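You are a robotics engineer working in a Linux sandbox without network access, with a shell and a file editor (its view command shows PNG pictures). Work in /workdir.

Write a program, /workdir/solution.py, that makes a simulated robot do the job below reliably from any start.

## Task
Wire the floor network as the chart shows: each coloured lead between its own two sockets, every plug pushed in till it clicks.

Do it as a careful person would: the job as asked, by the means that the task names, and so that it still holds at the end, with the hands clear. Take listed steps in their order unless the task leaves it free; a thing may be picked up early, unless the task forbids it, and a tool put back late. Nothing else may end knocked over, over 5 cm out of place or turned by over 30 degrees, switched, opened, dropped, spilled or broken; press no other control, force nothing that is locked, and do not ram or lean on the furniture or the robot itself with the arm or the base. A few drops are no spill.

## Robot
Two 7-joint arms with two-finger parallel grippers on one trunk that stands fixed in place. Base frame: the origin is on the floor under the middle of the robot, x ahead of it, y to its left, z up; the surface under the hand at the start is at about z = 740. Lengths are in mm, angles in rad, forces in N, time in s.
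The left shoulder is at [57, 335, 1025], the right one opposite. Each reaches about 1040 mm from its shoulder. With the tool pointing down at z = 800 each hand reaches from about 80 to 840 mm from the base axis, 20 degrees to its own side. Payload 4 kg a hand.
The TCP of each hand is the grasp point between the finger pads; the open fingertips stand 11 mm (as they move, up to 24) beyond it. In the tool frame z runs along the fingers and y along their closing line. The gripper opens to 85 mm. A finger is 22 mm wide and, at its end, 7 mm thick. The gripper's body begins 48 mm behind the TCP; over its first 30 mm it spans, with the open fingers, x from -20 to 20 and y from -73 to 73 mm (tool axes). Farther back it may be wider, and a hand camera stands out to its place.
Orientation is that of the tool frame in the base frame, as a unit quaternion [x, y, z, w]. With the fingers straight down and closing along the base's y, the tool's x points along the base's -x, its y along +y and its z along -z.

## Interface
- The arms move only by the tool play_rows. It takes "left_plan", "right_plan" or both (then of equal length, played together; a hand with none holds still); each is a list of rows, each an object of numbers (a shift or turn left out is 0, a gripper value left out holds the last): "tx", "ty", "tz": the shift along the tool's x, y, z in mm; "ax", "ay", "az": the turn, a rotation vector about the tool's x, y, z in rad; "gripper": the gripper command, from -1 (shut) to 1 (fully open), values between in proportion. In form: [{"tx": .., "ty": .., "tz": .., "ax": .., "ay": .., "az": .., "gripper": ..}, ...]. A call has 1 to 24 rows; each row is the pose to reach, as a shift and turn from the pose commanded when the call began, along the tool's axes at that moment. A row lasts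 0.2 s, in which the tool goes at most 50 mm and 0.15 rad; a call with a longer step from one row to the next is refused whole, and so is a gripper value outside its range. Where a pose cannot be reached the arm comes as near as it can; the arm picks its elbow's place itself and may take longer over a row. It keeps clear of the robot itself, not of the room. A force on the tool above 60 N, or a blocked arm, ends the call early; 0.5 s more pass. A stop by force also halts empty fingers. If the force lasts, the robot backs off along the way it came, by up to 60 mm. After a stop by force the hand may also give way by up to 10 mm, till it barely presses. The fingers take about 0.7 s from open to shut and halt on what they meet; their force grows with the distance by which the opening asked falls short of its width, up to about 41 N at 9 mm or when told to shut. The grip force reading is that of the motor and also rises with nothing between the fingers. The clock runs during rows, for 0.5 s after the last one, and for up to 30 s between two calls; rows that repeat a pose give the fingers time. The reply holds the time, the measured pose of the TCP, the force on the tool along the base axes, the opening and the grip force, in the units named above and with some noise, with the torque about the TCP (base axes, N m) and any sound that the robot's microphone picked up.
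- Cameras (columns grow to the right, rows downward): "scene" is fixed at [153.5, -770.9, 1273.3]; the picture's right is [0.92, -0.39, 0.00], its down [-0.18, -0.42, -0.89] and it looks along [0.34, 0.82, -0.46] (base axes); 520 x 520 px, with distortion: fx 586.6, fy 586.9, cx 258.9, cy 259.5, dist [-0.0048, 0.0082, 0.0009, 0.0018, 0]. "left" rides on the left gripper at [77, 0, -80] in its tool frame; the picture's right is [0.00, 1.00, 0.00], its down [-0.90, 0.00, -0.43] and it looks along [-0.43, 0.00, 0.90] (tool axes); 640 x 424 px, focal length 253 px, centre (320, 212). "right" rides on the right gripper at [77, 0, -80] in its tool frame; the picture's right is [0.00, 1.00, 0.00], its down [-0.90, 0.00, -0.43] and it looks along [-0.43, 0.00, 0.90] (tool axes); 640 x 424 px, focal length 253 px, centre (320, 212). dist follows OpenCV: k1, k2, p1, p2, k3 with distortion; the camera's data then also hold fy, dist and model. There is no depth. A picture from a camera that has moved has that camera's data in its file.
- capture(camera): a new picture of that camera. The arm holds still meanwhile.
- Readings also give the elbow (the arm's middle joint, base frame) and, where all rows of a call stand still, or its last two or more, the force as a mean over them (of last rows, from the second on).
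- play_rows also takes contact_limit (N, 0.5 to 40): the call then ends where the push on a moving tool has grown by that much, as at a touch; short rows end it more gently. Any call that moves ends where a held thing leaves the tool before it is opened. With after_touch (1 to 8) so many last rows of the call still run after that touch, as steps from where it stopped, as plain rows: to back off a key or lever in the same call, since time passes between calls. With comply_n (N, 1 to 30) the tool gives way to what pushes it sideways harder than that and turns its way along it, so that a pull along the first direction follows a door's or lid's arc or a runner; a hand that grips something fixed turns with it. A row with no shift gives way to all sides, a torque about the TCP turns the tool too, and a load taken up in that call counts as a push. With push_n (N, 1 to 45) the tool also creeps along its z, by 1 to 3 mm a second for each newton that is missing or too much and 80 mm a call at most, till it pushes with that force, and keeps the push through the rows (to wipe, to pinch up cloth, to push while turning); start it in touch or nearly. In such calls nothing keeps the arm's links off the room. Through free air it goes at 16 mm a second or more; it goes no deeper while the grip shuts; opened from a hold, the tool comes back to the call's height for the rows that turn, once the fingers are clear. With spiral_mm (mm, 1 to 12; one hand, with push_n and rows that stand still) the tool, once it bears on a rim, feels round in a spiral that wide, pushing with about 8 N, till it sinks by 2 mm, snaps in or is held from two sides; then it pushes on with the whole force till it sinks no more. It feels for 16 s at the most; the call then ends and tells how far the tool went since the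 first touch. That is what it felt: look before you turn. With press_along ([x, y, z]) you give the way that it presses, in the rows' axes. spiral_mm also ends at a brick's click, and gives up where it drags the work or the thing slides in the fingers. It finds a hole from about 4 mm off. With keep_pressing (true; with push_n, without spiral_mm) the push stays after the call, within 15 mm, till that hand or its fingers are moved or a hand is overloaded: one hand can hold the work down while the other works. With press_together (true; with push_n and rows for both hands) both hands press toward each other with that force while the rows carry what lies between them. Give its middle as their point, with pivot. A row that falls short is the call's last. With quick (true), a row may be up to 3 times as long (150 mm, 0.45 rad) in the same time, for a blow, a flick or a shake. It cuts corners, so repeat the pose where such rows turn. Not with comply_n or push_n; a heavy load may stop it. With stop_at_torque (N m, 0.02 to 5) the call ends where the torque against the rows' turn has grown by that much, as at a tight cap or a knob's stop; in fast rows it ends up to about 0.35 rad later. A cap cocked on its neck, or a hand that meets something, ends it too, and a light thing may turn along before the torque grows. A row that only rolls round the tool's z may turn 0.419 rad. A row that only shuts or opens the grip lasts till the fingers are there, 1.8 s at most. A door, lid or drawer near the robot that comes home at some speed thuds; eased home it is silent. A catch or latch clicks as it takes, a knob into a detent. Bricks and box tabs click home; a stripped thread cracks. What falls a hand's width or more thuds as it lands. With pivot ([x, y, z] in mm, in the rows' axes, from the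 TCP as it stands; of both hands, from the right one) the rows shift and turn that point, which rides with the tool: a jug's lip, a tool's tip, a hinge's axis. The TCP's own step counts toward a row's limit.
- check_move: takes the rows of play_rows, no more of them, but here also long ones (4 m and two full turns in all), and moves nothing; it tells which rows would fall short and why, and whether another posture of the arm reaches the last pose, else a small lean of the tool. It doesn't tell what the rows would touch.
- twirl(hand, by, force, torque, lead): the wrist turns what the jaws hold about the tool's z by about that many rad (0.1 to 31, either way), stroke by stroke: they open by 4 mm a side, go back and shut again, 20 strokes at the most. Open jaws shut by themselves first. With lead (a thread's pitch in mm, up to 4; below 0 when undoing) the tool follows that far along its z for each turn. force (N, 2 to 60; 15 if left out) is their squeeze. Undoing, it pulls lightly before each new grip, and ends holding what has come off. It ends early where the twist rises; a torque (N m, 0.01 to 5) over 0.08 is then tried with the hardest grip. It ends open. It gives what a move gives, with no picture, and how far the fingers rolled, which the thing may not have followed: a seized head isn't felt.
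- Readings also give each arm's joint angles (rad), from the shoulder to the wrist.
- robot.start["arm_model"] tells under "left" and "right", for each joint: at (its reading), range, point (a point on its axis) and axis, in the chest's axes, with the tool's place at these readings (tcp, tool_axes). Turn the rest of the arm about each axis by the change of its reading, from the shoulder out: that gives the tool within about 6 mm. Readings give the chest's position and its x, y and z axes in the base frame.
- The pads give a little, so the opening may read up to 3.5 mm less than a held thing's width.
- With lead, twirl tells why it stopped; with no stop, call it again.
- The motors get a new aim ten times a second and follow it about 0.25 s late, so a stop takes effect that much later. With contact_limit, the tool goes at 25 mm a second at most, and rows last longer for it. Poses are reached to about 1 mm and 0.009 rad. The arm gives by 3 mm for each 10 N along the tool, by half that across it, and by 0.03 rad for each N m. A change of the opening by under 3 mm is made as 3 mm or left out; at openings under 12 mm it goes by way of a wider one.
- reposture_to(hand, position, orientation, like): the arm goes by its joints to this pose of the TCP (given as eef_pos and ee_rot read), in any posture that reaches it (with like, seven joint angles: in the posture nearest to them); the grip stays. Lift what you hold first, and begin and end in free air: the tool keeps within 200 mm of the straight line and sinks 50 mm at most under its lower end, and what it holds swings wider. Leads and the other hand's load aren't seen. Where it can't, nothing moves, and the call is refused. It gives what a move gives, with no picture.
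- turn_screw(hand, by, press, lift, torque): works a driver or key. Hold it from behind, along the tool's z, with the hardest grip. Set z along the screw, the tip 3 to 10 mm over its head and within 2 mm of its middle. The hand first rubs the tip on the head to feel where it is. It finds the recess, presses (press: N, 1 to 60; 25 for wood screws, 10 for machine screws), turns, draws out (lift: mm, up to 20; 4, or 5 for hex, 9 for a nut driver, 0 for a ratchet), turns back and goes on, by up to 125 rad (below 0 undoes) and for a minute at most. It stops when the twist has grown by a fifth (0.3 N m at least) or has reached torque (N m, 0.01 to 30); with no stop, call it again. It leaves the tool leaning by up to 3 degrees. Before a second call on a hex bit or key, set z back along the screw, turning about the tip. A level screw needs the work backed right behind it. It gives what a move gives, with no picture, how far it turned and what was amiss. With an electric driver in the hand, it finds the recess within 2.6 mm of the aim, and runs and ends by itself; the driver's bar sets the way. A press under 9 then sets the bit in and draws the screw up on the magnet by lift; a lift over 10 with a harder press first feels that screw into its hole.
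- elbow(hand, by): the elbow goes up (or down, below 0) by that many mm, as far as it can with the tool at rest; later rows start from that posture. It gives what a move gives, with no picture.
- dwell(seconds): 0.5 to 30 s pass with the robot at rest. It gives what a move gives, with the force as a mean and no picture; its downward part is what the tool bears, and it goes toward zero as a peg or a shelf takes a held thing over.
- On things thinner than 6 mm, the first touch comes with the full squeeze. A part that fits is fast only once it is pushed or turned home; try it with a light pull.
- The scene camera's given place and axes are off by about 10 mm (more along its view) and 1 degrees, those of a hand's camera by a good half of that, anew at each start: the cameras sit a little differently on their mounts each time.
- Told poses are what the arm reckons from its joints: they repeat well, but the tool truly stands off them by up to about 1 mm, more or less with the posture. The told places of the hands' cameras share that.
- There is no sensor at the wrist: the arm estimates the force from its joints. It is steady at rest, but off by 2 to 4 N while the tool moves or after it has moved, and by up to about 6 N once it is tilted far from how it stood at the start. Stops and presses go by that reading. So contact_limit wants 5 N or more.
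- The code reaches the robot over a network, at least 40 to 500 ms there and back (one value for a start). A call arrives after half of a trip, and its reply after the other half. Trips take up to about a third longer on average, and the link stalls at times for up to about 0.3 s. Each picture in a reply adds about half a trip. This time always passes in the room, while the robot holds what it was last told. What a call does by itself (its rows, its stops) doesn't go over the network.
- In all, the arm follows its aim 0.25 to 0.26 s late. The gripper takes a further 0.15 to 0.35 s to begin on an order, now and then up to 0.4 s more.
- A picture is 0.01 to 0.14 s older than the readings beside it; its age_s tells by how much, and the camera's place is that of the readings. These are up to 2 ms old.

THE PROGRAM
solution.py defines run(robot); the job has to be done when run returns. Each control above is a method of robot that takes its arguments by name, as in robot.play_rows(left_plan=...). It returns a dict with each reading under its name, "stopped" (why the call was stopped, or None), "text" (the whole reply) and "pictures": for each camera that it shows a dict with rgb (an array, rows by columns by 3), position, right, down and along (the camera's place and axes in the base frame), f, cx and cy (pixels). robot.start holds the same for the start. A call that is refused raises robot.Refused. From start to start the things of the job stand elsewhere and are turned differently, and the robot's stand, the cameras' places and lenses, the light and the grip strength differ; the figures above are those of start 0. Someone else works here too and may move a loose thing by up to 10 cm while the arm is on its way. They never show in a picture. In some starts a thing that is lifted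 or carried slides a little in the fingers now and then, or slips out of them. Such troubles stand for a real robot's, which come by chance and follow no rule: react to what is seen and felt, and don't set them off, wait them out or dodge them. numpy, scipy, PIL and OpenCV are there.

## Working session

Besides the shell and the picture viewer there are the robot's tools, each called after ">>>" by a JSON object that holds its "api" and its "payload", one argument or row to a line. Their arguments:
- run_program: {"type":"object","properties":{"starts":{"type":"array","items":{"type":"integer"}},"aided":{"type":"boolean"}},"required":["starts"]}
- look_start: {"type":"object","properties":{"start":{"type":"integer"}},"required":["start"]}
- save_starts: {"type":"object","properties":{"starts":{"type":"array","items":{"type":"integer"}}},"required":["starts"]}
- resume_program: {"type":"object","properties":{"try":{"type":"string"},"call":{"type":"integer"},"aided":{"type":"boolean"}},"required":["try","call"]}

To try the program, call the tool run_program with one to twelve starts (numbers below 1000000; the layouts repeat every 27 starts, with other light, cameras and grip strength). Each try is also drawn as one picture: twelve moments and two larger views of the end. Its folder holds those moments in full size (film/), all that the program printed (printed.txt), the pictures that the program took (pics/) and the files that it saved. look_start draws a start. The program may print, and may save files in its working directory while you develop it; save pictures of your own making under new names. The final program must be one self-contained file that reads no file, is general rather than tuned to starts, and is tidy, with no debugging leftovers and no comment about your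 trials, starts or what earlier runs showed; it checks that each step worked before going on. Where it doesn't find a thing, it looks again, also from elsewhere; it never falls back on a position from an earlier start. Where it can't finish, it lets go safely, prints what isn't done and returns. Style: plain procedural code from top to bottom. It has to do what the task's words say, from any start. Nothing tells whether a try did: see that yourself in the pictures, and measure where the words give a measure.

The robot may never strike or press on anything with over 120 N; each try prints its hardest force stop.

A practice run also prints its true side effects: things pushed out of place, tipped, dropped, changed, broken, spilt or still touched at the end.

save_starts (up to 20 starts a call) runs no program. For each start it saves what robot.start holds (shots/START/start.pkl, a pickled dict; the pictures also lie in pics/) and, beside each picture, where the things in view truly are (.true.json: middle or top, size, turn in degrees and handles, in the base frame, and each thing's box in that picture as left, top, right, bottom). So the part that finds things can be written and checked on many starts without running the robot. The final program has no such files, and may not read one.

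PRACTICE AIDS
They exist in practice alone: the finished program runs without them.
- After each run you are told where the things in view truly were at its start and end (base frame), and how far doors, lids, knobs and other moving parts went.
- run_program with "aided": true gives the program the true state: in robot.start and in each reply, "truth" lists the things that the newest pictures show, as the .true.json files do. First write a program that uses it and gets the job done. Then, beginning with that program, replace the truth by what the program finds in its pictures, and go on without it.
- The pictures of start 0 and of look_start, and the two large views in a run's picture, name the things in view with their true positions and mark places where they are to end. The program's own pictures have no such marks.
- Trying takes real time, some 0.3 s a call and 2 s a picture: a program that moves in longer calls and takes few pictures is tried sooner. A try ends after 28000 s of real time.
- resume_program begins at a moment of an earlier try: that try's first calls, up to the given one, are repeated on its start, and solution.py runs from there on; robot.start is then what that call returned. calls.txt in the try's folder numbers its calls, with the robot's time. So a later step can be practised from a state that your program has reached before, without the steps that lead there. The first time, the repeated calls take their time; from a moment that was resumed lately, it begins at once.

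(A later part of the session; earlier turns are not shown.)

```bash
cd /workdir && cat src/c_plugs.py src/c_zchart.py
```

```text
# ---------------------------------------------------------------- colours

# Each lead's tint against the table top, as log(red / green) and log(blue / green).
TINTS = {'red': (1.0, 0.08), 'green': (-0.51, -0.36), 'blue': (-0.29, 0.68), 'yellow': (0.26, -0.98)}


def corners(low, high):
    return np.array(list(itertools.product(*zip(low, high))), float)


def backdrop(view, board):
    """Where the picture shows the table top, where the plank, and where anything but the gripper and the chart."""
    rows, columns = view['rgb'].shape[:2]
    pixels = np.stack(np.meshgrid(np.arange(columns), np.arange(rows)), -1)
    eye = on_board(board, view['p'])
    rays = np.dstack([(pixels - view['c']) / view['f'], np.ones((rows, columns))]) @ view['R'].T
    rays = (on_board(board, view['p'] + rays) - eye).astype(np.float32) + 1e-9

    def distance_to(low, high):
        a, b = (low - eye).astype(np.float32) / rays, (high - eye).astype(np.float32) / rays
        enter, leave = np.minimum(a, b).max(-1), np.maximum(a, b).min(-1)
        return np.where((enter <= leave) & (leave > 0), enter, np.inf)

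    table, boxes, plank, behind = (distance_to(*block) for block in (TABLE, BOXES, PLANK, BEHIND))
    free = free_pixels(view) > 0
    return (free & (table < np.minimum(boxes, plank)), free & (plank < np.minimum(table, boxes)),
            free & (np.min([table, boxes, plank], 0) <= behind))


def colour_map(tint, colour, least):
    """From 0 to 1, how surely each tint is this colour, given the least share of its full strength that counts."""
    pure = np.float32(TINTS[colour])
    share = tint @ pure / (pure @ pure)
    agrees = share * np.linalg.norm(pure) / (np.linalg.norm(tint, axis=-1) + 1e-6)
    return np.clip((share - least) / 0.45, 0, 1) * np.clip((agrees - 0.72 - 0.4 * least) / 0.08, 0, 1)


def add_colours(view, board):
    """Give the view a map from 0 to 1 for each lead's colour, and where it is valid. Pale noses count as white."""
    table, plank, open_view = backdrop(view, board)
    rgb = view['rgb']
    usual = np.median(rgb[table] if table.sum() > 500 else rgb.reshape(-1, 3), 0).astype(np.float32)
    logs = np.log(cv2.GaussianBlur(rgb.astype(np.float32), (0, 0), 0.6) + 6)
    against = logs - np.log(usual + 6)
    tint = view['tint'] = against[..., [0, 2]] - against[..., 1:2]
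    strength = np.linalg.norm(tint, axis=-1)
    least = np.where(table, 0.2, 0.4).astype(np.float32)
    for colour in TINTS:
        view[colour] = colour_map(tint, colour, least)
    bare = (table & (strength < 0.3)).astype(np.float32)[..., None]
    nearby = cv2.blur(rgb * bare + 1e-3 * usual, (31, 31)) / (cv2.blur(bare, (31, 31))[..., None] + 1e-3)
    ground = cv2.medianBlur(np.where(bare > 0, rgb, nearby).astype(np.uint8), 61).astype(np.float32)
    level, ground = logs @ np.float32([1, -1, 1]), np.log(ground + 6) @ np.float32([1, -1, 1])
    pale = (level - ground) / np.clip(2 * (np.log(261) - ground), 0.45, 1)  # glare leaves less room for contrast
    view['white'] = np.clip((pale - 0.15) / 0.25, 0, 1) * np.clip((0.45 - strength) / 0.1, 0, 1)
    view['valid'] = {**{colour: open_view for colour in TINTS}, 'white': table | plank}
    return view


# ---------------------------------------------------------------- plugs

def ring(x, radius):
    turn = np.arange(8) * np.pi / 4
    return np.c_[np.full(8, x), radius * np.cos(turn), radius * np.sin(turn)]


BOOT = np.vstack([corners(-half, half) for half in np.array([12.2, 6.2, 5.7]) + 0.8 * np.eye(3)])
BOOT_TOP = corners((-12.3, -6.4, 6.0), (12.6, 6.4, 6.1))
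NOSE = corners((13, -5.8, -4), (NOSE_TIP, 5.8, 4))
NOSE_TOP = corners((13, -5.4, 3.9), (22, 5.4, 4))
CONE = np.vstack([ring(-13, 4.6), ring(-23, 3.3)])
CABLE = np.vstack([ring(-23, 3.3), ring(-45, 9)])
SURROUND = np.vstack([corners((-17, -11, -9), (NOSE_TIP + 4, 11, 9)), ring(-26, 7)])


def seated_plug(board, name):
    return dict(at=board_place(board, SOCKETS[name], 16, SOCKET_HEIGHT), yaw=board[3], tilt=0.0, roll=0.0)


def lying_flat(board, plug):
    return {**plug, 'at': np.r_[plug['at'][:2], table_height(board) + AXIS_HEIGHT], 'tilt': 0.0, 'roll': 0.0}


def plug_axes(plug):
    return Rot.from_euler('ZYX', [plug['yaw'], -plug['tilt'], plug['roll']]).as_matrix()


def silhouette(view, points, pixels, blur):
    """How far each pixel is covered by the convex body with these corners, from 0 to 1."""
    shown = project(view, points)
    hull = shown[cv2.convexHull(shown.astype(np.float32), returnPoints=False)[:, 0]]
    edges = np.roll(hull, -1, 0) - hull
    inward = edges[:, ::-1] * [-1, 1] / (np.linalg.norm(edges, axis=1, keepdims=True) + 1e-9)
    depth = (pixels @ inward.T - (hull * inward).sum(1)).min(1)
    return 0.5 + 0.5 * np.tanh(depth / blur)


def plug_pixels(view, plug, margin):
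    """The pixels round a plug that no other lead, box or finger hides."""
    mask = np.zeros(view['white'].shape, np.uint8)
    shown = project(view, plug['at'] + margin * SURROUND @ plug_axes(plug).T)
    cv2.fillConvexPoly(mask, cv2.convexHull(np.clip(shown, -2000, 2000).round().astype(np.int32)), 1)
    others = sum(view[colour] for colour in TINTS if colour != plug['colour']) > 0.3
    hidden = cv2.dilate(others.astype(np.uint8), np.ones((3, 3))) > 0
    return np.argwhere((mask > 0) & view['valid'][plug['colour']] & ~hidden)[:, ::-1]


def fit_plug(views, board, plug, firmness=1.0):
    """Move the plug's model until its outline fits the colour maps of all views. Adds how well it fits.

    The firmness says how much the plug is held level and at its given height.
    """
    def posed(x):
        return {**plug, 'at': x[:3], 'yaw': x[3], 'tilt': x[4], 'roll': x[5]}

    def compare(x, shots, blur):
        """For each pixel: how much colour it must show, how much it may show, and how much it does."""
        axes, bounds = plug_axes(posed(x)), []
        for view, pixels, own, pale in shots:
            def cover(*parts):
                return np.max([silhouette(view, x[:3] + part @ axes.T, pixels, blur) for part in parts], 0)

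            if plug['colour'] == 'white':
                bounds.append((cover(BOOT_TOP, NOSE_TOP), cover(BOOT, NOSE, CONE, CABLE), own))
            else:
                body = cover(BOOT, CONE)
                bounds.append((body, np.maximum(body, cover(CABLE)), own))
                bounds.append(0.4 * np.array([cover(NOSE_TOP) * (1 - body), cover(NOSE), pale]))
        return np.concatenate(bounds, axis=1)

    def misfit(x, shots, blur):
        must, may, seen = compare(x, shots, blur)
        return np.r_[np.clip(seen, must, may) - seen, firmness * np.array([(x[2] - height) / 4, x[4] / 0.12, x[5] / 0.2])]

    x, height = np.r_[plug['at'], plug['yaw'], plug['tilt'], plug['roll']], plug['at'][2]
    low, high = x + np.multiply.outer([-1, 1], [15, 15, 12, 0.6, 0.8, 0.8])
    low[2] = min(table_height(board) + AXIS_HEIGHT - 2, height - 1)
    for blur, margin in ((3.0, 1.35), (1.0, 1.0)):
        shots = []
        for view in views:
            pixels = plug_pixels(view, posed(x), margin)
            maps = [cv2.GaussianBlur(view[name], (0, 0), 0.7 * blur) for name in (plug['colour'], 'white')]
            shots.append((view, pixels, *(image[pixels[:, 1], pixels[:, 0]] for image in maps)))
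        x = least_squares(misfit, x, args=(shots, blur), bounds=(low, high), x_scale=[1, 1, 1, 0.05, 0.05, 0.1],
                          max_nfev=15, ftol=1e-3).x
    must, may, seen = compare(x, shots, 1.0)
    return {**posed(x), 'fit': 1 - (np.abs(np.clip(seen, must, may) - seen).sum() + 5) / (must.sum() + 5)}


def settle_plug(views, board, plug):
    """The plug fitted to the views, and as lying flat on the table if they allow that."""
    free = fit_plug(views, board, plug)
    if free['at'][2] > table_height(board) + AXIS_HEIGHT + 6:
        return free
    flat = fit_plug(views, board, lying_flat(board, free), 100.0)
    flat['dbg'] = (round(float(free['fit']), 2), round(float(flat['fit']), 2), round(free['at'][2] - flat['at'][2], 1), round(free['tilt'], 2), round(free['roll'], 2))  #DEV
    return flat if flat['fit'] > free['fit'] - 0.06 else free


def gold_shown(views, plug, quarters):
    """How much more golden the end of the nose is than its root, on the face so many quarter turns from the top."""
    axes = plug_axes({**plug, 'roll': plug['roll'] + quarters * np.pi / 2})
    strip = np.array([[(x, y, 5.8 if quarters % 2 else 4.0) for y in (-2.5, 0, 2.5)] for x in (18, 19, 23, 24, 25, 26)])
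    total, weight = 0.0, 0.05
    for view in views:
        sight = view['p'] - plug['at']
        facing = max(0.0, axes[:, 2] @ sight / np.linalg.norm(sight) - 0.15)
        columns, rows = np.moveaxis(project(view, plug['at'] + strip @ axes.T), -1, 0)
        gold = map_coordinates(view['tint'] @ [1, -1], [rows, columns], order=1).mean(1)
        total += facing * (gold[2:].max() - gold[:2].mean())
        weight += facing
    return total / weight


# ---------------------------------------------------------------- a map of the leads

CELL = 1.5
LEVELS = np.arange(3.0, 90, 4.5)


def hull(views, board, corner, colour, veiled):
    """Where all views agree on a colour, by level, distance before the row and place along it.

    A view has no say where one of the veiled colours is in its way.
    """
    steps, shape = (-CELL * heading(board[3]), CELL * heading(board[3] - np.pi / 2)), (290, 440)
    images = [np.dstack([view[colour], view[colour] + sum(view[other] for other in veiled), view['valid'][colour]])
              for view in views]
    layers = []
    for level in LEVELS:
        flats = [resample(view, board_place(board, *corner, level), *steps, shape, image.astype(np.float32))[0]
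                 for view, image in zip(views, images)]
        shown, possible, seen = np.moveaxis(flats, -1, 0)
        seen = seen > 0.99
        layers.append(np.minimum(np.where(seen, possible, 1).min(0), (shown * seen).max(0)) * (seen.sum(0) >= 2))
    return np.array(layers)


def thickness(layers):
    """The share of a disc as wide as a plug that is filled, round each cell."""
    disc = cv2.getStructuringElement(cv2.MORPH_ELLIPSE, (9, 9)).astype(np.float32)
    return np.array([cv2.filter2D(layer, -1, disc / disc.sum()) for layer in layers])


def map_leads(views, board, middle, colour, fixed):
    """Maps of one lead without its seated plug, and of what the others put in a finger's way: lying flat, or higher."""
    for view, name in itertools.product(views, fixed):
        columns, rows = plug_pixels(view, {**seated_plug(board, name), 'colour': colour}, 1.0).T
        view['valid'][colour] = view['valid'][colour].copy()
        view['valid'][colour][rows, columns] = False
    corner = np.array([middle - 330.0, -90.0])
    others = 0
    for other in {'white', *TINTS} - {colour}:
        others = np.maximum(others, hull(views, board, corner, other, []))
    plugs = cv2.dilate((thickness(others[1:3]).max(0) > 0.75).astype(np.float32), np.ones((7, 7)))
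    return dict(views=views, board=board, corner=corner, colour=colour, fixed=fixed,
                own=hull(views, board, corner, colour, [other for other in TINTS if other != colour]),
                flat=others[0], high=np.maximum(plugs, np.clip(2 * others[LEVELS > 22].max(0) - 1, 0, 1)))


def read_map(scan, flat, points):
    """The values of a flat map below these points."""
    columns, rows = np.moveaxis((on_board(scan['board'], points)[..., :2] - scan['corner']) / CELL, -1, 0)
    return map_coordinates(flat, [rows, columns], order=1)


def trace_cable(scan, at, yaw):
    """Points 5 mm apart on the curve that best follows the cable back from a plug, and its colour at each."""
    flat = cv2.GaussianBlur(scan['own'][LEVELS < on_board(scan['board'], at)[2] + 12].max(0), (0, 0), 1.0)
    paths, yaws, scores = (at - 20 * heading(yaw))[None, None], np.array([yaw]), np.zeros(1)
    turns = np.linspace(-0.24, 0.24, 7)
    for _ in range(28):
        yaws = np.add.outer(yaws, turns).ravel()
        paths = np.repeat(paths, len(turns), 0)
        ends = paths[:, -1] - 5 * np.c_[np.cos(yaws), np.sin(yaws), 0 * yaws]
        scores = np.add.outer(scores, -3 * turns ** 2).ravel() + read_map(scan, flat, ends)
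        best = np.argsort(-scores)[:60]
        paths, yaws, scores = np.concatenate([paths, ends[:, None]], 1)[best], yaws[best], scores[best]
    return paths[0], read_map(scan, flat, paths[0])


def has_cable(scan, at, yaw):
    """From 0 to 1, how surely a cable leaves a plug with this heading at its back."""
    return min(1.0, trace_cable(scan, at, yaw)[1][2:11].mean() / 0.5)


def blob_axis(scan, flat, at):
    """The direction in which a plug's blob is longest; which end is its nose remains open."""
    yaws = np.radians(np.arange(0, 180, 5))
    ways = np.c_[np.cos(yaws), np.sin(yaws), 0 * yaws]
    length = read_map(scan, flat, at + np.multiply.outer(np.r_[-22:-7, 8:23], ways)).mean(0)
    return yaws[(length - 0.5 * np.roll(length, len(yaws) // 2)).argmax()]


def find_plugs(scan):
    """The loose plugs of the scan's lead, the likeliest first."""
    board, colour = scan['board'], scan['colour']
    thick = thickness(scan['own']) - np.float32(0.001 * LEVELS[:, None, None])
    rows, columns = np.indices(thick.shape[1:])
    plugs = []
    for _ in range(12):
        level, row, column = np.unravel_index(thick.argmax(), thick.shape)
        peak = thick[level, row, column]
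        if peak < (0.72 if any(plug['score'] > 0.8 for plug in plugs) else 0.5):
            break
        near = np.hypot(rows - row, columns - column) < 20 / CELL
        centre = np.average(np.argwhere(near), 0, np.maximum(thick[level][near] - 0.8 * peak, 0))
        thick[:, near] = 0
        along, before = scan['corner'] + CELL * centre[::-1]
        at = board_place(board, along, before, max(AXIS_HEIGHT, LEVELS[level] - (6 if colour == 'white' else 2)))
        for yaw in blob_axis(scan, scan['own'][level], at) + np.array([0, np.pi]):
            if has_cable(scan, at, yaw) > 0.4:
                guess = at - 4 * heading(yaw) * (colour == 'white')
                plug = settle_plug(scan['views'], board, dict(colour=colour, at=guess, yaw=yaw, tilt=0.0, roll=0.0))
                plugs.append({**plug, 'score': plug['fit'] * has_cable(scan, plug['at'], plug['yaw'])})
    plugs.sort(key=lambda plug: -plug['score'])
    return [plug for i, plug in enumerate(plugs)
            if plug['score'] > 0.5 and all(np.linalg.norm(plug['at'] - other['at']) > 25 for other in plugs[:i])]


def patch(at, yaw, lengthwise, crosswise):
    """The points of a level grid round a place."""
    return at + np.array([x * heading(yaw) + y * heading(yaw + np.pi / 2) for x in lengthwise for y in crosswise])


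def crowding(scan, kind, at, yaw):
    """How many square mm of the fingers' room on both sides of a plug the other leads take up."""
    room = patch(at, yaw, np.arange(-22, 15, 2), np.r_[-20:-7:2, 8:21:2])
    return 4 * read_map(scan, scan[kind], room).sum()


def lead_at_socket(views, board, colour, name):
    """From 0 to 1, how well the views show a lead coming out of a socket."""
    shown = []
    for before in (38, 44, 50, 56):
        places = np.array([board_place(board, SOCKETS[name] + beside, before, height)
                           for beside in np.arange(-8, 9, 2) for height in np.arange(34, 47, 2)])
        agreed = np.ones(len(places))
        for view in views:
            image = np.where(view['valid'][colour], view[colour], 1.0)
            agreed = np.minimum(agreed, map_coordinates(image, project(view, places).T[::-1], order=1, cval=1.0))
        shown.append(agreed.max())
    return np.mean(shown)


# ---------------------------------------------------------------- the chart

# OpenCV's font serves for letters, but its digits differ too much from printed ones.
DIGITS = [row.split() for row in """
    ...##...  ..####..  ..####..  ....###.  .######.  ..####..
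    .####...  .######.  .######.  ....###.  .######.  .######.
    ##.##...  ##....##  ##....##  ...####.  .##.....  .##...##
    ...##...  ......##  ......##  ..##.##.  .##.....  ##......
    ...##...  ......##  .....###  ..#..##.  ##......  ##......
    ...##...  .....###  ...####.  .##..##.  #######.  #######.
    ...##...  ....###.  ...####.  .#...##.  ###..###  ###..###
    ...##...  ...###..  .....###  ##...##.  ......##  ##....##
    ...##...  ..###...  ......##  ########  ......##  ##....##
    ...##...  .##.....  ##....##  ########  ##....##  ###...##
    ########  ########  ########  .....##.  ########  .######.
    ########  ########  ..####..  .....##.  ..####..  ..####..""".strip().splitlines()]


def label_ends(sheet, colour):
    """The left and right end of a lead's coloured label on the chart, in pixels; or None."""
    logs = np.log(cv2.GaussianBlur(sheet.astype(np.float32), (0, 0), 0.6) + 6)
    against = logs - np.median(logs[80:260, 220:420], (0, 1))
    shown = colour_map(against[..., [0, 2]] - against[..., 1:2], colour, 0.3) > 0.5
    whole = cv2.morphologyEx(cv2.medianBlur(shown.astype(np.uint8), 5), cv2.MORPH_CLOSE, np.ones((1, 81)))
    for outline in cv2.findContours(whole, cv2.RETR_EXTERNAL, cv2.CHAIN_APPROX_SIMPLE)[0]:
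        box = cv2.minAreaRect(outline)
        width, length = sorted(box[1])
        if 100 < length < 170 and 15 < width < 36 and cv2.contourArea(cv2.convexHull(outline)) > 0.8 * width * length:
            return np.array(sorted(cv2.boxPoints(box).tolist())).reshape(2, 2, 2).mean(1)
    return None


def cut_out(ink):
    """The lettering alone, stretched to a fixed size with a blank rim, and where it began and ended."""
    x, y, width, height = cv2.boundingRect((ink > 0.5 * ink.max()).astype(np.uint8))
    line = cv2.resize(ink[y:y + max(height, 1), x:x + max(width, 1)], (200, 36), interpolation=cv2.INTER_AREA)
    return cv2.GaussianBlur(np.pad(line, ((4, 4), (20, 20))), (0, 0), 1.2), x, x + width


def glyph(letter):
    if letter in '123456':
        dots = np.float32([[dot == '#' for dot in row[int(letter) - 1]] for row in DIGITS])
        return np.pad(cv2.resize(dots, (50, 74)), ((0, 0), (5, 5)))
    canvas = np.zeros((74, cv2.getTextSize(letter, cv2.FONT_HERSHEY_SIMPLEX, 3, 1)[0][0]), np.float32)
    return cv2.putText(canvas, letter, (0, 68), cv2.FONT_HERSHEY_SIMPLEX, 3, 1, 10)


def likeness(ink, name):
    """How well a line of lettering matches a name, letter by letter. The last letter tells most."""
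    glyphs = [glyph(letter) for letter in name]
    (drawn, first, last), line = cut_out(np.hstack(glyphs)), cut_out(ink)[0]
    edges = 20 + 200 * (np.cumsum([0] + [shape.shape[1] for shape in glyphs]) - first) // (last - first)
    scores = [cv2.matchTemplate(line[:, a - 8:b + 8], drawn[2:-2, a:b], cv2.TM_CCOEFF_NORMED).max()
              for letter, a, b in zip(name, edges, edges[1:]) if letter != ' ']
    return (np.mean(scores) + scores[-1]) / 2


def read_row(sheet, warp, row):
    """The two sockets named on either side of a row's label, and how well the worse one matched."""
    names, scores = [], []
    for left, right in ((-192, -70), (70, 173)):
        cell = warp @ [[0.5, 0, left], [0, 0.5, 32 * row - 14], [0, 0, 1]]
        size = (2 * (right - left), 56)
        grey = cv2.warpPerspective(sheet, cell, size, flags=cv2.INTER_CUBIC | cv2.WARP_INVERSE_MAP).mean(-1)
        ink = np.float32(1 - (grey + 1) / cv2.morphologyEx(grey + 1, cv2.MORPH_CLOSE, np.ones((25, 25))))
        score, name = max((likeness(ink, name), name) for name in SOCKETS)
        MARGINS.append((name, *[(round(float(s), 2), n) for s, n in sorted((likeness(ink, name), name) for name in SOCKETS)[-2:]], ink))  #DEV
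        names.append(name)
        scores.append(score)
    return min(scores), sorted(names, key=SOCKETS.get)


def read_chart(view, board):
    """Each lead's two sockets, the left one first, from a view of the chart that leans behind the boxes; or None."""
    down, right = -0.48 * heading(board[3]) - 0.88 * UP, heading(board[3] - np.pi / 2)
    sheet = resample(view, board_place(board, -490, -305, 290), down, right, (340, 640))[0]
    ends = [label_ends(sheet, colour) for colour in TINTS]
    if any(end is None for end in ends):
        return None
    heights = np.mean(ends, 1)[:, 1]
    rows = np.round((heights - heights.min()) / max(np.median(np.diff(np.sort(heights))), 20)).astype(int)
    spare = set(range(rows.max() - 4, 5)) - set(rows)
    warp = cv2.findHomography(np.float32([(x, 32 * row) for row in rows for x in (-64, 64)]), np.vstack(ends))[0]
    if warp is None or not spare:
        return None
    lines = {colour: read_row(sheet, warp, row) for colour, row in zip(TINTS, rows)}
    lines['white'] = max(read_row(sheet, warp, row) for row in spare)
    named = {name for score, names in lines.values() for name in names if score > 0.55}
    return {colour: names for colour, (_, names) in lines.items()} if len(named) == 2 * len(lines) else None
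MARGINS = []  #DEV
```

```bash
cd /workdir && cat src/d_motion.py src/e_plan.py
```

```text
# ---------------------------------------------------------------- the arms

def arm_geometry(start, hand):
    model = start['arm_model'][hand]
    point = np.array(model['point'])
    joints = [point[1], point[3], point[5], np.array(model['tcp'])]
    return dict(side=SIDE[hand], shoulder=np.array([*point[0][:2], point[1][2]]) + start['chest position'],
                links=np.linalg.norm(np.diff(joints, axis=0), axis=1), limit=np.array(model['range'])[:, 1])


def joint_angles(arm, poses, swivel, flipped):
    """The joints for each pose, with the elbow swung outward by swivel and the wrist bent one way or the other."""
    place, axes = np.array([p for p, _ in poses], float), np.array([R for _, R in poses])
    upper, fore, tool = arm['links']
    reach = place - tool * axes[:, :, 2] - arm['shoulder']
    span = np.linalg.norm(reach, axis=1, keepdims=True)
    ahead = reach / span
    bend = np.arccos(np.clip((span[:, 0] ** 2 - upper ** 2 - fore ** 2) / (2 * upper * fore), -1, 1))
    lift = np.arccos(np.clip((upper ** 2 + span ** 2 - fore ** 2) / (2 * upper * span), -1, 1))
    above = UP - ahead[:, 2:] * ahead
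    above /= np.linalg.norm(above, axis=1, keepdims=True)
    side = arm['side']
    outward = np.cos(swivel) * above + np.sin(swivel) * side * np.cross(above, ahead)
    along, hinge = np.cos(lift) * ahead + np.sin(lift) * outward, np.cross(outward, ahead)
    shoulder = Rot.from_matrix(np.stack([np.cross(hinge, along), hinge, along], -1))
    forearm = shoulder * Rot.from_rotvec(np.outer(bend, [0, 1, 0]))
    wrist = (forearm.inv() * Rot.from_matrix(axes * [-1, -1, 1])).as_euler('ZYZ')
    if flipped:
        wrist = wrist * [1, -1, 1] + [np.pi, 0, np.pi]
    return wrap(np.c_[shoulder.as_euler('ZYZ'), bend, wrist] * [-side, 1, side, 1, side, 1, side])


def joint_room(arm, path):
    """How far a path of joint angles stays from the joints' ends and from a straight elbow or wrist."""
    path = np.unwrap(path, axis=0)
    return min((arm['limit'] - np.abs(path)).min(), path[:, 3].min() - 0.15, np.abs(path[:, 5]).min() - 0.1)


def pose_of(job, hand):
    now = job['now']
    return np.array(now[hand + '_eef_pos'], float), Rot.from_quat(now[hand + '_ee_rot']).as_matrix()


def hand_along(job):
    """The working hand's place along the socket row."""
    return on_board(job['board'][job['hand']], pose_of(job, job['hand'])[0])[0]


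def in_steps(poses, shift, turn):
    """The poses after the first, with more between them so that no step is longer than shift and turn."""
    steps = []
    for (p, R), (goal, goal_rot) in zip(poses, poses[1:]):
        rotation = Rot.from_matrix(R.T @ goal_rot).as_rotvec()
        count = int(max(np.linalg.norm(goal - p) / shift, np.linalg.norm(rotation) / turn)) + 1
        for part in np.arange(1, count + 1) / count:
            steps.append((p + part * (goal - p), R @ Rot.from_rotvec(part * rotation).as_matrix()))
    return steps


def as_rows(start, poses):
    p, R = start
    moves = [np.r_[R.T @ (goal - p), Rot.from_matrix(R.T @ goal_rot).as_rotvec()] for goal, goal_rot in poses]
    return [dict(zip(('tx', 'ty', 'tz', 'ax', 'ay', 'az'), map(float, row))) for row in moves]


def note_reply(job, reply):
    """Keep a reply's readings and add its sounds to those heard so far."""
    job['now'] = reply
    job['heard'] += re.findall('snap|pop', str(reply.get('heard')))
    return reply


def play(job, hand, rows, **options):
    note_reply(job, job['robot'].play_rows(**{hand + '_plan': rows}, **options))
    log(job, 'play', hand, len(rows), options)  #DEV
    return job['now']


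def move(job, hand, poses, shift=45.0, **options):
    """Go through the poses on straight lines; True if the hand arrived."""
    steps = in_steps([pose_of(job, hand)] + poses, shift, 0.13)
    for first in range(0, len(steps), 23):
        part = steps[first:first + 23]
        rows = as_rows(pose_of(job, hand), part)
        if play(job, hand, rows + rows[-1:], **options)['stopped']:
            return False
        lag = np.linalg.norm(pose_of(job, hand)[0] - part[-1][0])
        if 2.5 < lag < 30:
            rows = as_rows(pose_of(job, hand), in_steps([pose_of(job, hand), part[-1]], shift, 0.13)[:23])
            play(job, hand, rows + rows[-1:], **options)
        if np.linalg.norm(pose_of(job, hand)[0] - part[-1][0]) > 4:
            return False
    return True


def in_reach(job, hand, poses):
    start = pose_of(job, hand)
    reply = job['robot'].check_move(**{hand + '_plan': as_rows(start, poses)})
    if 'fall short' in reply['text']: note(job, 'check', reply['text'])  #DEV
    return 'fall short' not in reply['text']


def set_jaws(job, hand, opening):
    """Open or shut the fingers and give the width that they reached."""
    for _ in range(3):
        if not play(job, hand, [dict(gripper=2 * opening / 85 - 1)] * 3)['stopped']:
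            break
    return job['now'][hand + '_width']


def reposture(job, hand, pose, swivel, flipped):
    like = joint_angles(job['arm'][hand], [pose], swivel, flipped)[0]
    try:
        note_reply(job, job['robot'].reposture_to(hand=hand, position=pose[0].tolist(), like=like.tolist(),
                                                  orientation=Rot.from_matrix(pose[1]).as_quat().tolist()))
    except job['robot'].Refused:
        note(job, 'reposture refused', hand, pose[0], like)  #DEV
        return False
    log(job, 'reposture', hand, swivel, flipped)  #DEV
    return not job['now']['stopped']


def look(job, hand):
    reply = job['robot'].capture(camera=hand)
    keep(job, hand, reply)  #DEV
    return add_colours(make_view(reply['pictures'][hand], job['mount'][hand]), job['board'][hand])


def look_from(job, hand, poses):
    """A view from each pose; the hand stands at the first."""
    views = [look(job, hand)]
    for pose in poses[1:]:
        move(job, hand, [pose])
        views.append(look(job, hand))
    return views


def station(hand):
    """A pose in free air, well before the board, at which the arm may change its posture."""
    return np.array([410.0, 250.0 * SIDE[hand], 950.0]), tool_rot(0.0, 0.3)


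def rise(job, hand):
    """Straight up out of the reach of the boxes and leads."""
    p, R = pose_of(job, hand)
    return p[2] > 890 or move(job, hand, [(np.array([p[0], p[1], 900.0]), R)])


def park(job, hand):
    """Take a hand out of the other's way, keeping its posture."""
    rise(job, hand)
    p, R = pose_of(job, hand)
    move(job, hand, [(np.array([430.0, 590.0 * SIDE[hand], 990.0]), R)])

# ---------------------------------------------------------------- planning a grasp

def hand_outline(opening):
    """Points on the gripper, its camera and the wrist, in the tool's frame."""
    back = np.r_[0:110:6, 110:340:15]
    knots = [0, 38, 48, 70, 90, 110, 150, 340]
    wide = np.interp(back, knots, [opening / 2 + 7, opening / 2 + 13, opening / 2 + 33, 56 + opening / 4, 68, 68, 48, 48])
    deep = np.interp(back, knots, [11, 11, 18, 20, 20, 40, 48, 48])
    body = [np.c_[x * deep, y * wide, FINGER_TIP - back] for x in (-1, 1) for y in (-1, 0, 1)]
    camera = list(itertools.product((58, 98), (-23, 23), (-70, -105)))
    return np.vstack(body + [camera])


def clearance(job, hand, pose, opening):
    """How far the hand stays from the boxes, their plank, the things behind them and the seated plugs."""
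    p, R = pose
    points = on_board(job['board'][hand], p + hand_outline(opening) @ R.T)
    seated = [((SOCKETS[name] - 7, 0, 35), (SOCKETS[name] + 7, 50, 49)) for name in job['seated']]
    blocks = np.array([BOXES, PLANK, BEHIND] + seated)
    return min(np.maximum(low - points, points - high).max(1).min() for low, high in blocks)


def grasp_pose(plug, pitch):
    """The fingers astride the boot, their lowest corner just above its underside, or above a cable that flanks it."""
    lean = pitch + plug['tilt']
    R = tool_rot(plug['yaw'], lean)
    height = (5.5 if plug.get('flanked') else 1.5) + 11 * abs(np.sin(lean)) - AXIS_HEIGHT
    return plug['at'] - 2.5 * heading(plug['yaw']) + height * UP - FINGER_TIP * R[:, 2], R


def held_tip(plug, pose):
    """The plug's tip in the tool's frame, once the fingers have shut on it in this pose."""
    p, R = pose
    return R.T @ (plug['at'] + NOSE_TIP * plug_axes(plug)[:, 0] - p) * [1, 0, 1]


def look_poses(job, hand, grasp):
    """Poses from which the camera sees a plug: from each side that has room, and last on the way down to it."""
    p, R = grasp
    hover = p - 75 * R[:, 2]
    sides = [(hover + aside * R[:, 1] + 35 * UP, R) for aside in (-90, 90)]
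    elbows = joint_angles(job['arm'][hand], sides, 0.5, False)[:, 3]
    return [pose for pose, elbow in zip(sides, elbows)
            if 0.4 < elbow < 2.45 and clearance(job, hand, pose, GRASP_OPENING) > 5] + [(hover, R)]


def holding(grip, tip, yaw, roll=0.0):
    """The pose that puts the held plug level, with its tip at a place, with this heading and rolled about it."""
    R = tool_rot(yaw, grip['pitch'], roll)
    return tip - R @ grip['held'], R


def socket_route(name):
    """A route lists where a plug's tip is carried: along the row, before it, height, turn from the sockets, roll."""
    return [(SOCKETS[name], STAND_OFF, height, 0.0, 0.0) for height in (CARRY_HEIGHT, SOCKET_HEIGHT)]


def carry_poses(job, grasp, grip):
    """From the grasp back along the fingers, up to the height of the route, and along it."""
    board = job['board'][grip['hand']]
    onward = [holding(grip, board_place(board, *place), board[3] + turn, roll) for *place, turn, roll in grip['route']]
    p, R = grasp
    clear = p - 30 * R[:, 2]
    return [(clear, R), (np.r_[clear[:2], max(clear[2], onward[0][0][2])], R)] + onward


def is_flipped(job, hand):
    return job['now'][hand + '_joint angles'][5] < 0


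def postures(job, hand, poses):
    """The ways to bend an arm that take it through the poses, each with a cost."""
    poses = in_steps([station(hand), *poses], 80.0, 0.3)
    crossing = max(0.0, *(-SIDE[hand] * p[1] for p, _ in poses))
    ways = []
    for flipped, swivel in itertools.product((False, True), np.arange(-0.1, 1.2, 0.2)):
        room = joint_room(job['arm'][hand], joint_angles(job['arm'][hand], poses, swivel, flipped))
        cost = (4 * max(0.0, 0.4 - room) + 0.3 * abs(swivel - 0.5) + crossing / 400
                + 0.25 * (hand != job['hand']) + 0.15 * (flipped != is_flipped(job, hand)))
        if room > 0.05:
            ways.append(dict(hand=hand, swivel=swivel, flipped=flipped, cost=cost))
    return ways


def cheapest(ways):
    return min(ways, key=lambda way: way['cost'], default=None)


def plan_grasp(job, plug, route):
    """The best way to take the plug along a route: which hand, how it leans and how its arm is bent; or None."""
    plans = []
    for hand, pitch in itertools.product(SIDE, (0.15, 0.25, 0.35, 0.5, 0.65)):
        grasp = grasp_pose(plug, pitch)
        carry = carry_poses(job, grasp, dict(hand=hand, pitch=pitch, route=route, held=held_tip(plug, grasp)))
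        if min(clearance(job, hand, pose, GRASP_OPENING) for pose in (grasp, carry[-1])) < 3:
            continue
        p, R = carry[-1]
        beyond = (p + 40 * R @ [-np.cos(pitch), 0, np.sin(pitch)], R)
        for way in postures(job, hand, [*look_poses(job, hand, grasp), grasp, *carry, beyond]):
            liked = 0.1 if plug.get('flanked') else 0.3
            plans.append({**way, 'pitch': pitch, 'route': route, 'cost': way['cost'] + 2 * abs(pitch - liked)})
    return cheapest(plans)


def free_shifts(scan, plug):
    """The shifts that leave a plug well on the table and its lead slack, the shortest and least crowded first."""
    board = scan['board']
    fixed = [socket_place(board, SOCKETS[name]) for name in scan['fixed']]
    options = []
    for length, turn in itertools.product((40, 65, 95, 130), np.arange(12) * np.pi / 6):
        shift = length * heading(plug['yaw'] + turn)
        goal = plug['at'] + shift
        along, before, _ = on_board(board, goal)
        taut = any(np.linalg.norm(goal - end) > max(420, np.linalg.norm(plug['at'] - end)) for end in fixed)
        if -530 < along < 570 and 30 < before < 255 and not taut:
            crowd = [crowding(scan, 'high', at, plug['yaw']) / 40 + crowding(scan, 'flat', at, plug['yaw']) / 200
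                     for at in plug['at'] + np.outer([0.4, 0.7, 1, 1.15], shift)]
            options.append((np.dot(crowd, [0.2, 0.4, 1, 0.4]) + length / 100 + 0.5 * (np.cos(turn) > 0.6), shift))
    return [shift for _, shift in sorted(options, key=lambda option: option[0])]


def plan_slide(job, scan, plug, route):
    """How to slide a plug to where it can be taken: the arm's way, the pose on its cable and the shift; or None."""
    board = scan['board']
    cable, shown = trace_cable(scan, plug['at'], plug['yaw'])
    spots = []
    for i, offset in itertools.product(range(4, len(cable), 2), (-7, 0, 7)):
        spot = np.r_[cable[i, :2], table_height(board) + 5] - offset * heading(board[3])
        under = patch(spot, board[3], np.arange(-14, 15, 2), np.arange(-10, 11, 2))
        covered = 4 * read_map(scan, scan['flat'] + 3 * scan['high'], under).sum()
        if shown[i] > 0.4 and on_board(board, spot)[1] < 280:
            spots.append((covered / 100 + i / 20 + abs(offset) / 50, spot))
    R = tool_rot(board[3])
    for shift in free_shifts(scan, plug):
        swing = shift @ heading(plug['yaw'] + np.pi / 2) / 180
        outcomes = [{**plug, 'at': plug['at'] + part * shift, 'yaw': plug['yaw'] + turn}
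                    for part, turn in ((0.7, 0.0), (1.0, swing))]
        if not all(plan_grasp(job, lying_flat(board, moved), route) for moved in outcomes):
            continue
        for _, spot in sorted(spots, key=lambda option: option[0]):
            poses = [(spot + part * shift + FINGER_TIP * UP, R) for part in (0.0, 0.5, 1.0)]
            ways = [way for hand in SIDE if min(clearance(job, hand, pose, 0.0) for pose in poses) > 2
                    for way in postures(job, hand, poses)]
            if ways:
                return cheapest(ways), poses[0], shift
    return None


def rolling_routes(scan, plug, way_round):
    """Routes that draw a plug's lead nearly straight and end with the plug rolled on a free spot, the best first."""
    board = scan['board']
    fixed = [SOCKETS[name] for name in scan['fixed']]
    root = np.array([fixed[0], 85.0]) if fixed else on_board(board, plug['at'] - 420 * heading(plug['yaw']))[:2]
    outward = np.sign(on_board(board, plug['at'])[0] - root[0])
    options = []
    for before, slack, share, roll in itertools.product(range(110, 250, 25), (0, 40), (1.0, 0.6, 0.3), (ROLL, 0.0)):
        far = root[0] + outward * np.sqrt(max(480 ** 2 - (before - root[1]) ** 2, 0))
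        straight = -np.arctan2(far - root[0], root[1] - before)
        along, turn = far - outward * (slack + 70 * (1 - share)), share * straight
        at = board_place(board, along, before, AXIS_HEIGHT) - NOSE_TIP * heading(board[3] + turn)
        crowd = crowding(scan, 'high', at, board[3] + turn) / 40 + crowding(scan, 'flat', at, board[3] + turn) / 60
        route = [(far, before, 50, straight, 0.0)] + [(along, before, up, turn, roll * way_round) for up in (50, 16)]
        if -530 < along < 570:
            options.append((crowd + slack / 200 + 0.3 * (1 - share) + 3 * (roll == 0), route))
    return [route for _, route in sorted(options, key=lambda option: option[0])]


def travel(job, way, pose):
    """Bring a hand to a pose with its arm bent the given way, and with the other hand out of its way."""
    hand, swivel, flipped = way['hand'], way['swivel'], way['flipped']
    wanted = joint_angles(job['arm'][hand], [pose], swivel, flipped)[0]
    if job['hand'] != hand:
        park(job, job['hand'])
        job['hand'] = hand
    for direct in (True, False):
        rise(job, hand)
        if direct and (is_flipped(job, hand) != flipped or not in_reach(job, hand, [pose])):
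            continue
        if not direct:
            move(job, hand, [(station(hand)[0], pose_of(job, hand)[1])])
            if not reposture(job, hand, station(hand), swivel, flipped):
                return False
        if move(job, hand, [pose]):
            off = np.abs(wanted - job['now'][hand + '_joint angles']).max()
            note(job, 'posture off', round(off, 2))  #DEV
            if off < 0.35 or (off < 1.2 and reposture(job, hand, pose, swivel, flipped)):
                return True
    return False
```

```bash
cd /workdir && cat src/f_push.py
```

```text
# ---------------------------------------------------------------- pushing a plug home

def tip_offset(job, grip, name):
    """Where the held plug's tip is: beside, before and above the middle of the socket's mouth."""
    p, R = pose_of(job, grip['hand'])
    return on_board(job['board'][grip['hand']], p + R @ grip['held']) - [SOCKETS[name], 0, SOCKET_HEIGHT]


def at_socket(job, grip, name, gap, aim=(0.0, 0.0)):
    """The pose that puts the held plug's tip a gap before the socket's mouth, beside and above its middle by aim."""
    board = job['board'][grip['hand']]
    return holding(grip, board_place(board, SOCKETS[name] + aim[0], gap, SOCKET_HEIGHT + aim[1]), board[3])


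def press(job, grip, force, roll=0.0, pitch=0.0, **options):
    """Push the held plug toward the sockets with a force, rolling and tipping it about its tip meanwhile."""
    hand = grip['hand']
    inward = pose_of(job, hand)[1].T @ heading(job['board'][hand][3])
    turn = roll * inward + [0.0, pitch, 0.0]
    rows = [dict(zip(('ax', 'ay', 'az'), map(float, part * turn))) for part in np.minimum(np.arange(1, 9) / 5, 1)]
    if turn.any():
        options['pivot'] = grip['held'].tolist()
    play(job, hand, rows, push_n=force, press_along=inward.tolist(), **options)


def draw_back(job, hand, distance):
    p, R = pose_of(job, hand)
    goal = (p - distance * heading(job['board'][hand][3]), R)
    play(job, hand, as_rows((p, R), in_steps([(p, R), goal], 3.0, 0.13) + [goal]))


def clicked(job):
    return job['heard'][-1:] == ['snap']


def enter(job, grip, name):
    """Bring the plug's nose into the mouth, feeling round for it if it meets the rim. True if it is in."""
    hand = grip['hand']
    for spiral in (0, 4, 8):
        if not move(job, hand, [at_socket(job, grip, name, 3.0)], shift=6):
            return False
        if spiral:
            press(job, grip, 8, spiral_mm=spiral)
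        else:
            press(job, grip, 12)
        beside, gap, above = tip_offset(job, grip, name)
        push_note(job, grip, name, 'enter %d' % spiral)  #DEV
        if clicked(job) or gap < (-2.0 if spiral else -3.5):
            if spiral and not clicked(job):
                move(job, hand, [at_socket(job, grip, name, gap, (beside, above))], shift=2)
            return True
        draw_back(job, hand, 11)
    return False


def push_home(job, grip, name):
    """Push the held plug into its socket, rocking it if it binds. True once it has clicked."""
    if not enter(job, grip, name):
        return False
    turned = np.zeros(2)
    for turn, force in itertools.product(np.array([(0, 0), (0, 0.15), (0, -0.15), (0.12, 0), (-0.12, 0)]), (26, 42)):
        gap = tip_offset(job, grip, name)[1]
        if clicked(job) or not is_holding(job, grip['hand']) or gap < -17.5:  # any deeper, the fingers meet the box
            break
        if force < 40 or gap < -6:
            press(job, grip, force, *(turn - turned))
            push_note(job, grip, name, 'press %d %s' % (force, turn))  #DEV
            turned = turn
    press(job, grip, 3)
    push_note(job, grip, name, 'eased')  #DEV
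    if clicked(job):  # a seated plug tells better than the cameras where the row lies
        board = job['board'][grip['hand']]
        board[:3] = socket_place(board, 0.7 * np.clip(tip_offset(job, grip, name)[0], -3, 3))
    return clicked(job)


def is_holding(job, hand):
    return job['now'][hand + '_width'] > 10


def let_go(job, hand):
    """Open the fingers a little and draw them straight back."""
    set_jaws(job, hand, GRASP_OPENING)
    p, R = pose_of(job, hand)
    move(job, hand, [(p - 45 * R[:, 2], R)])
```

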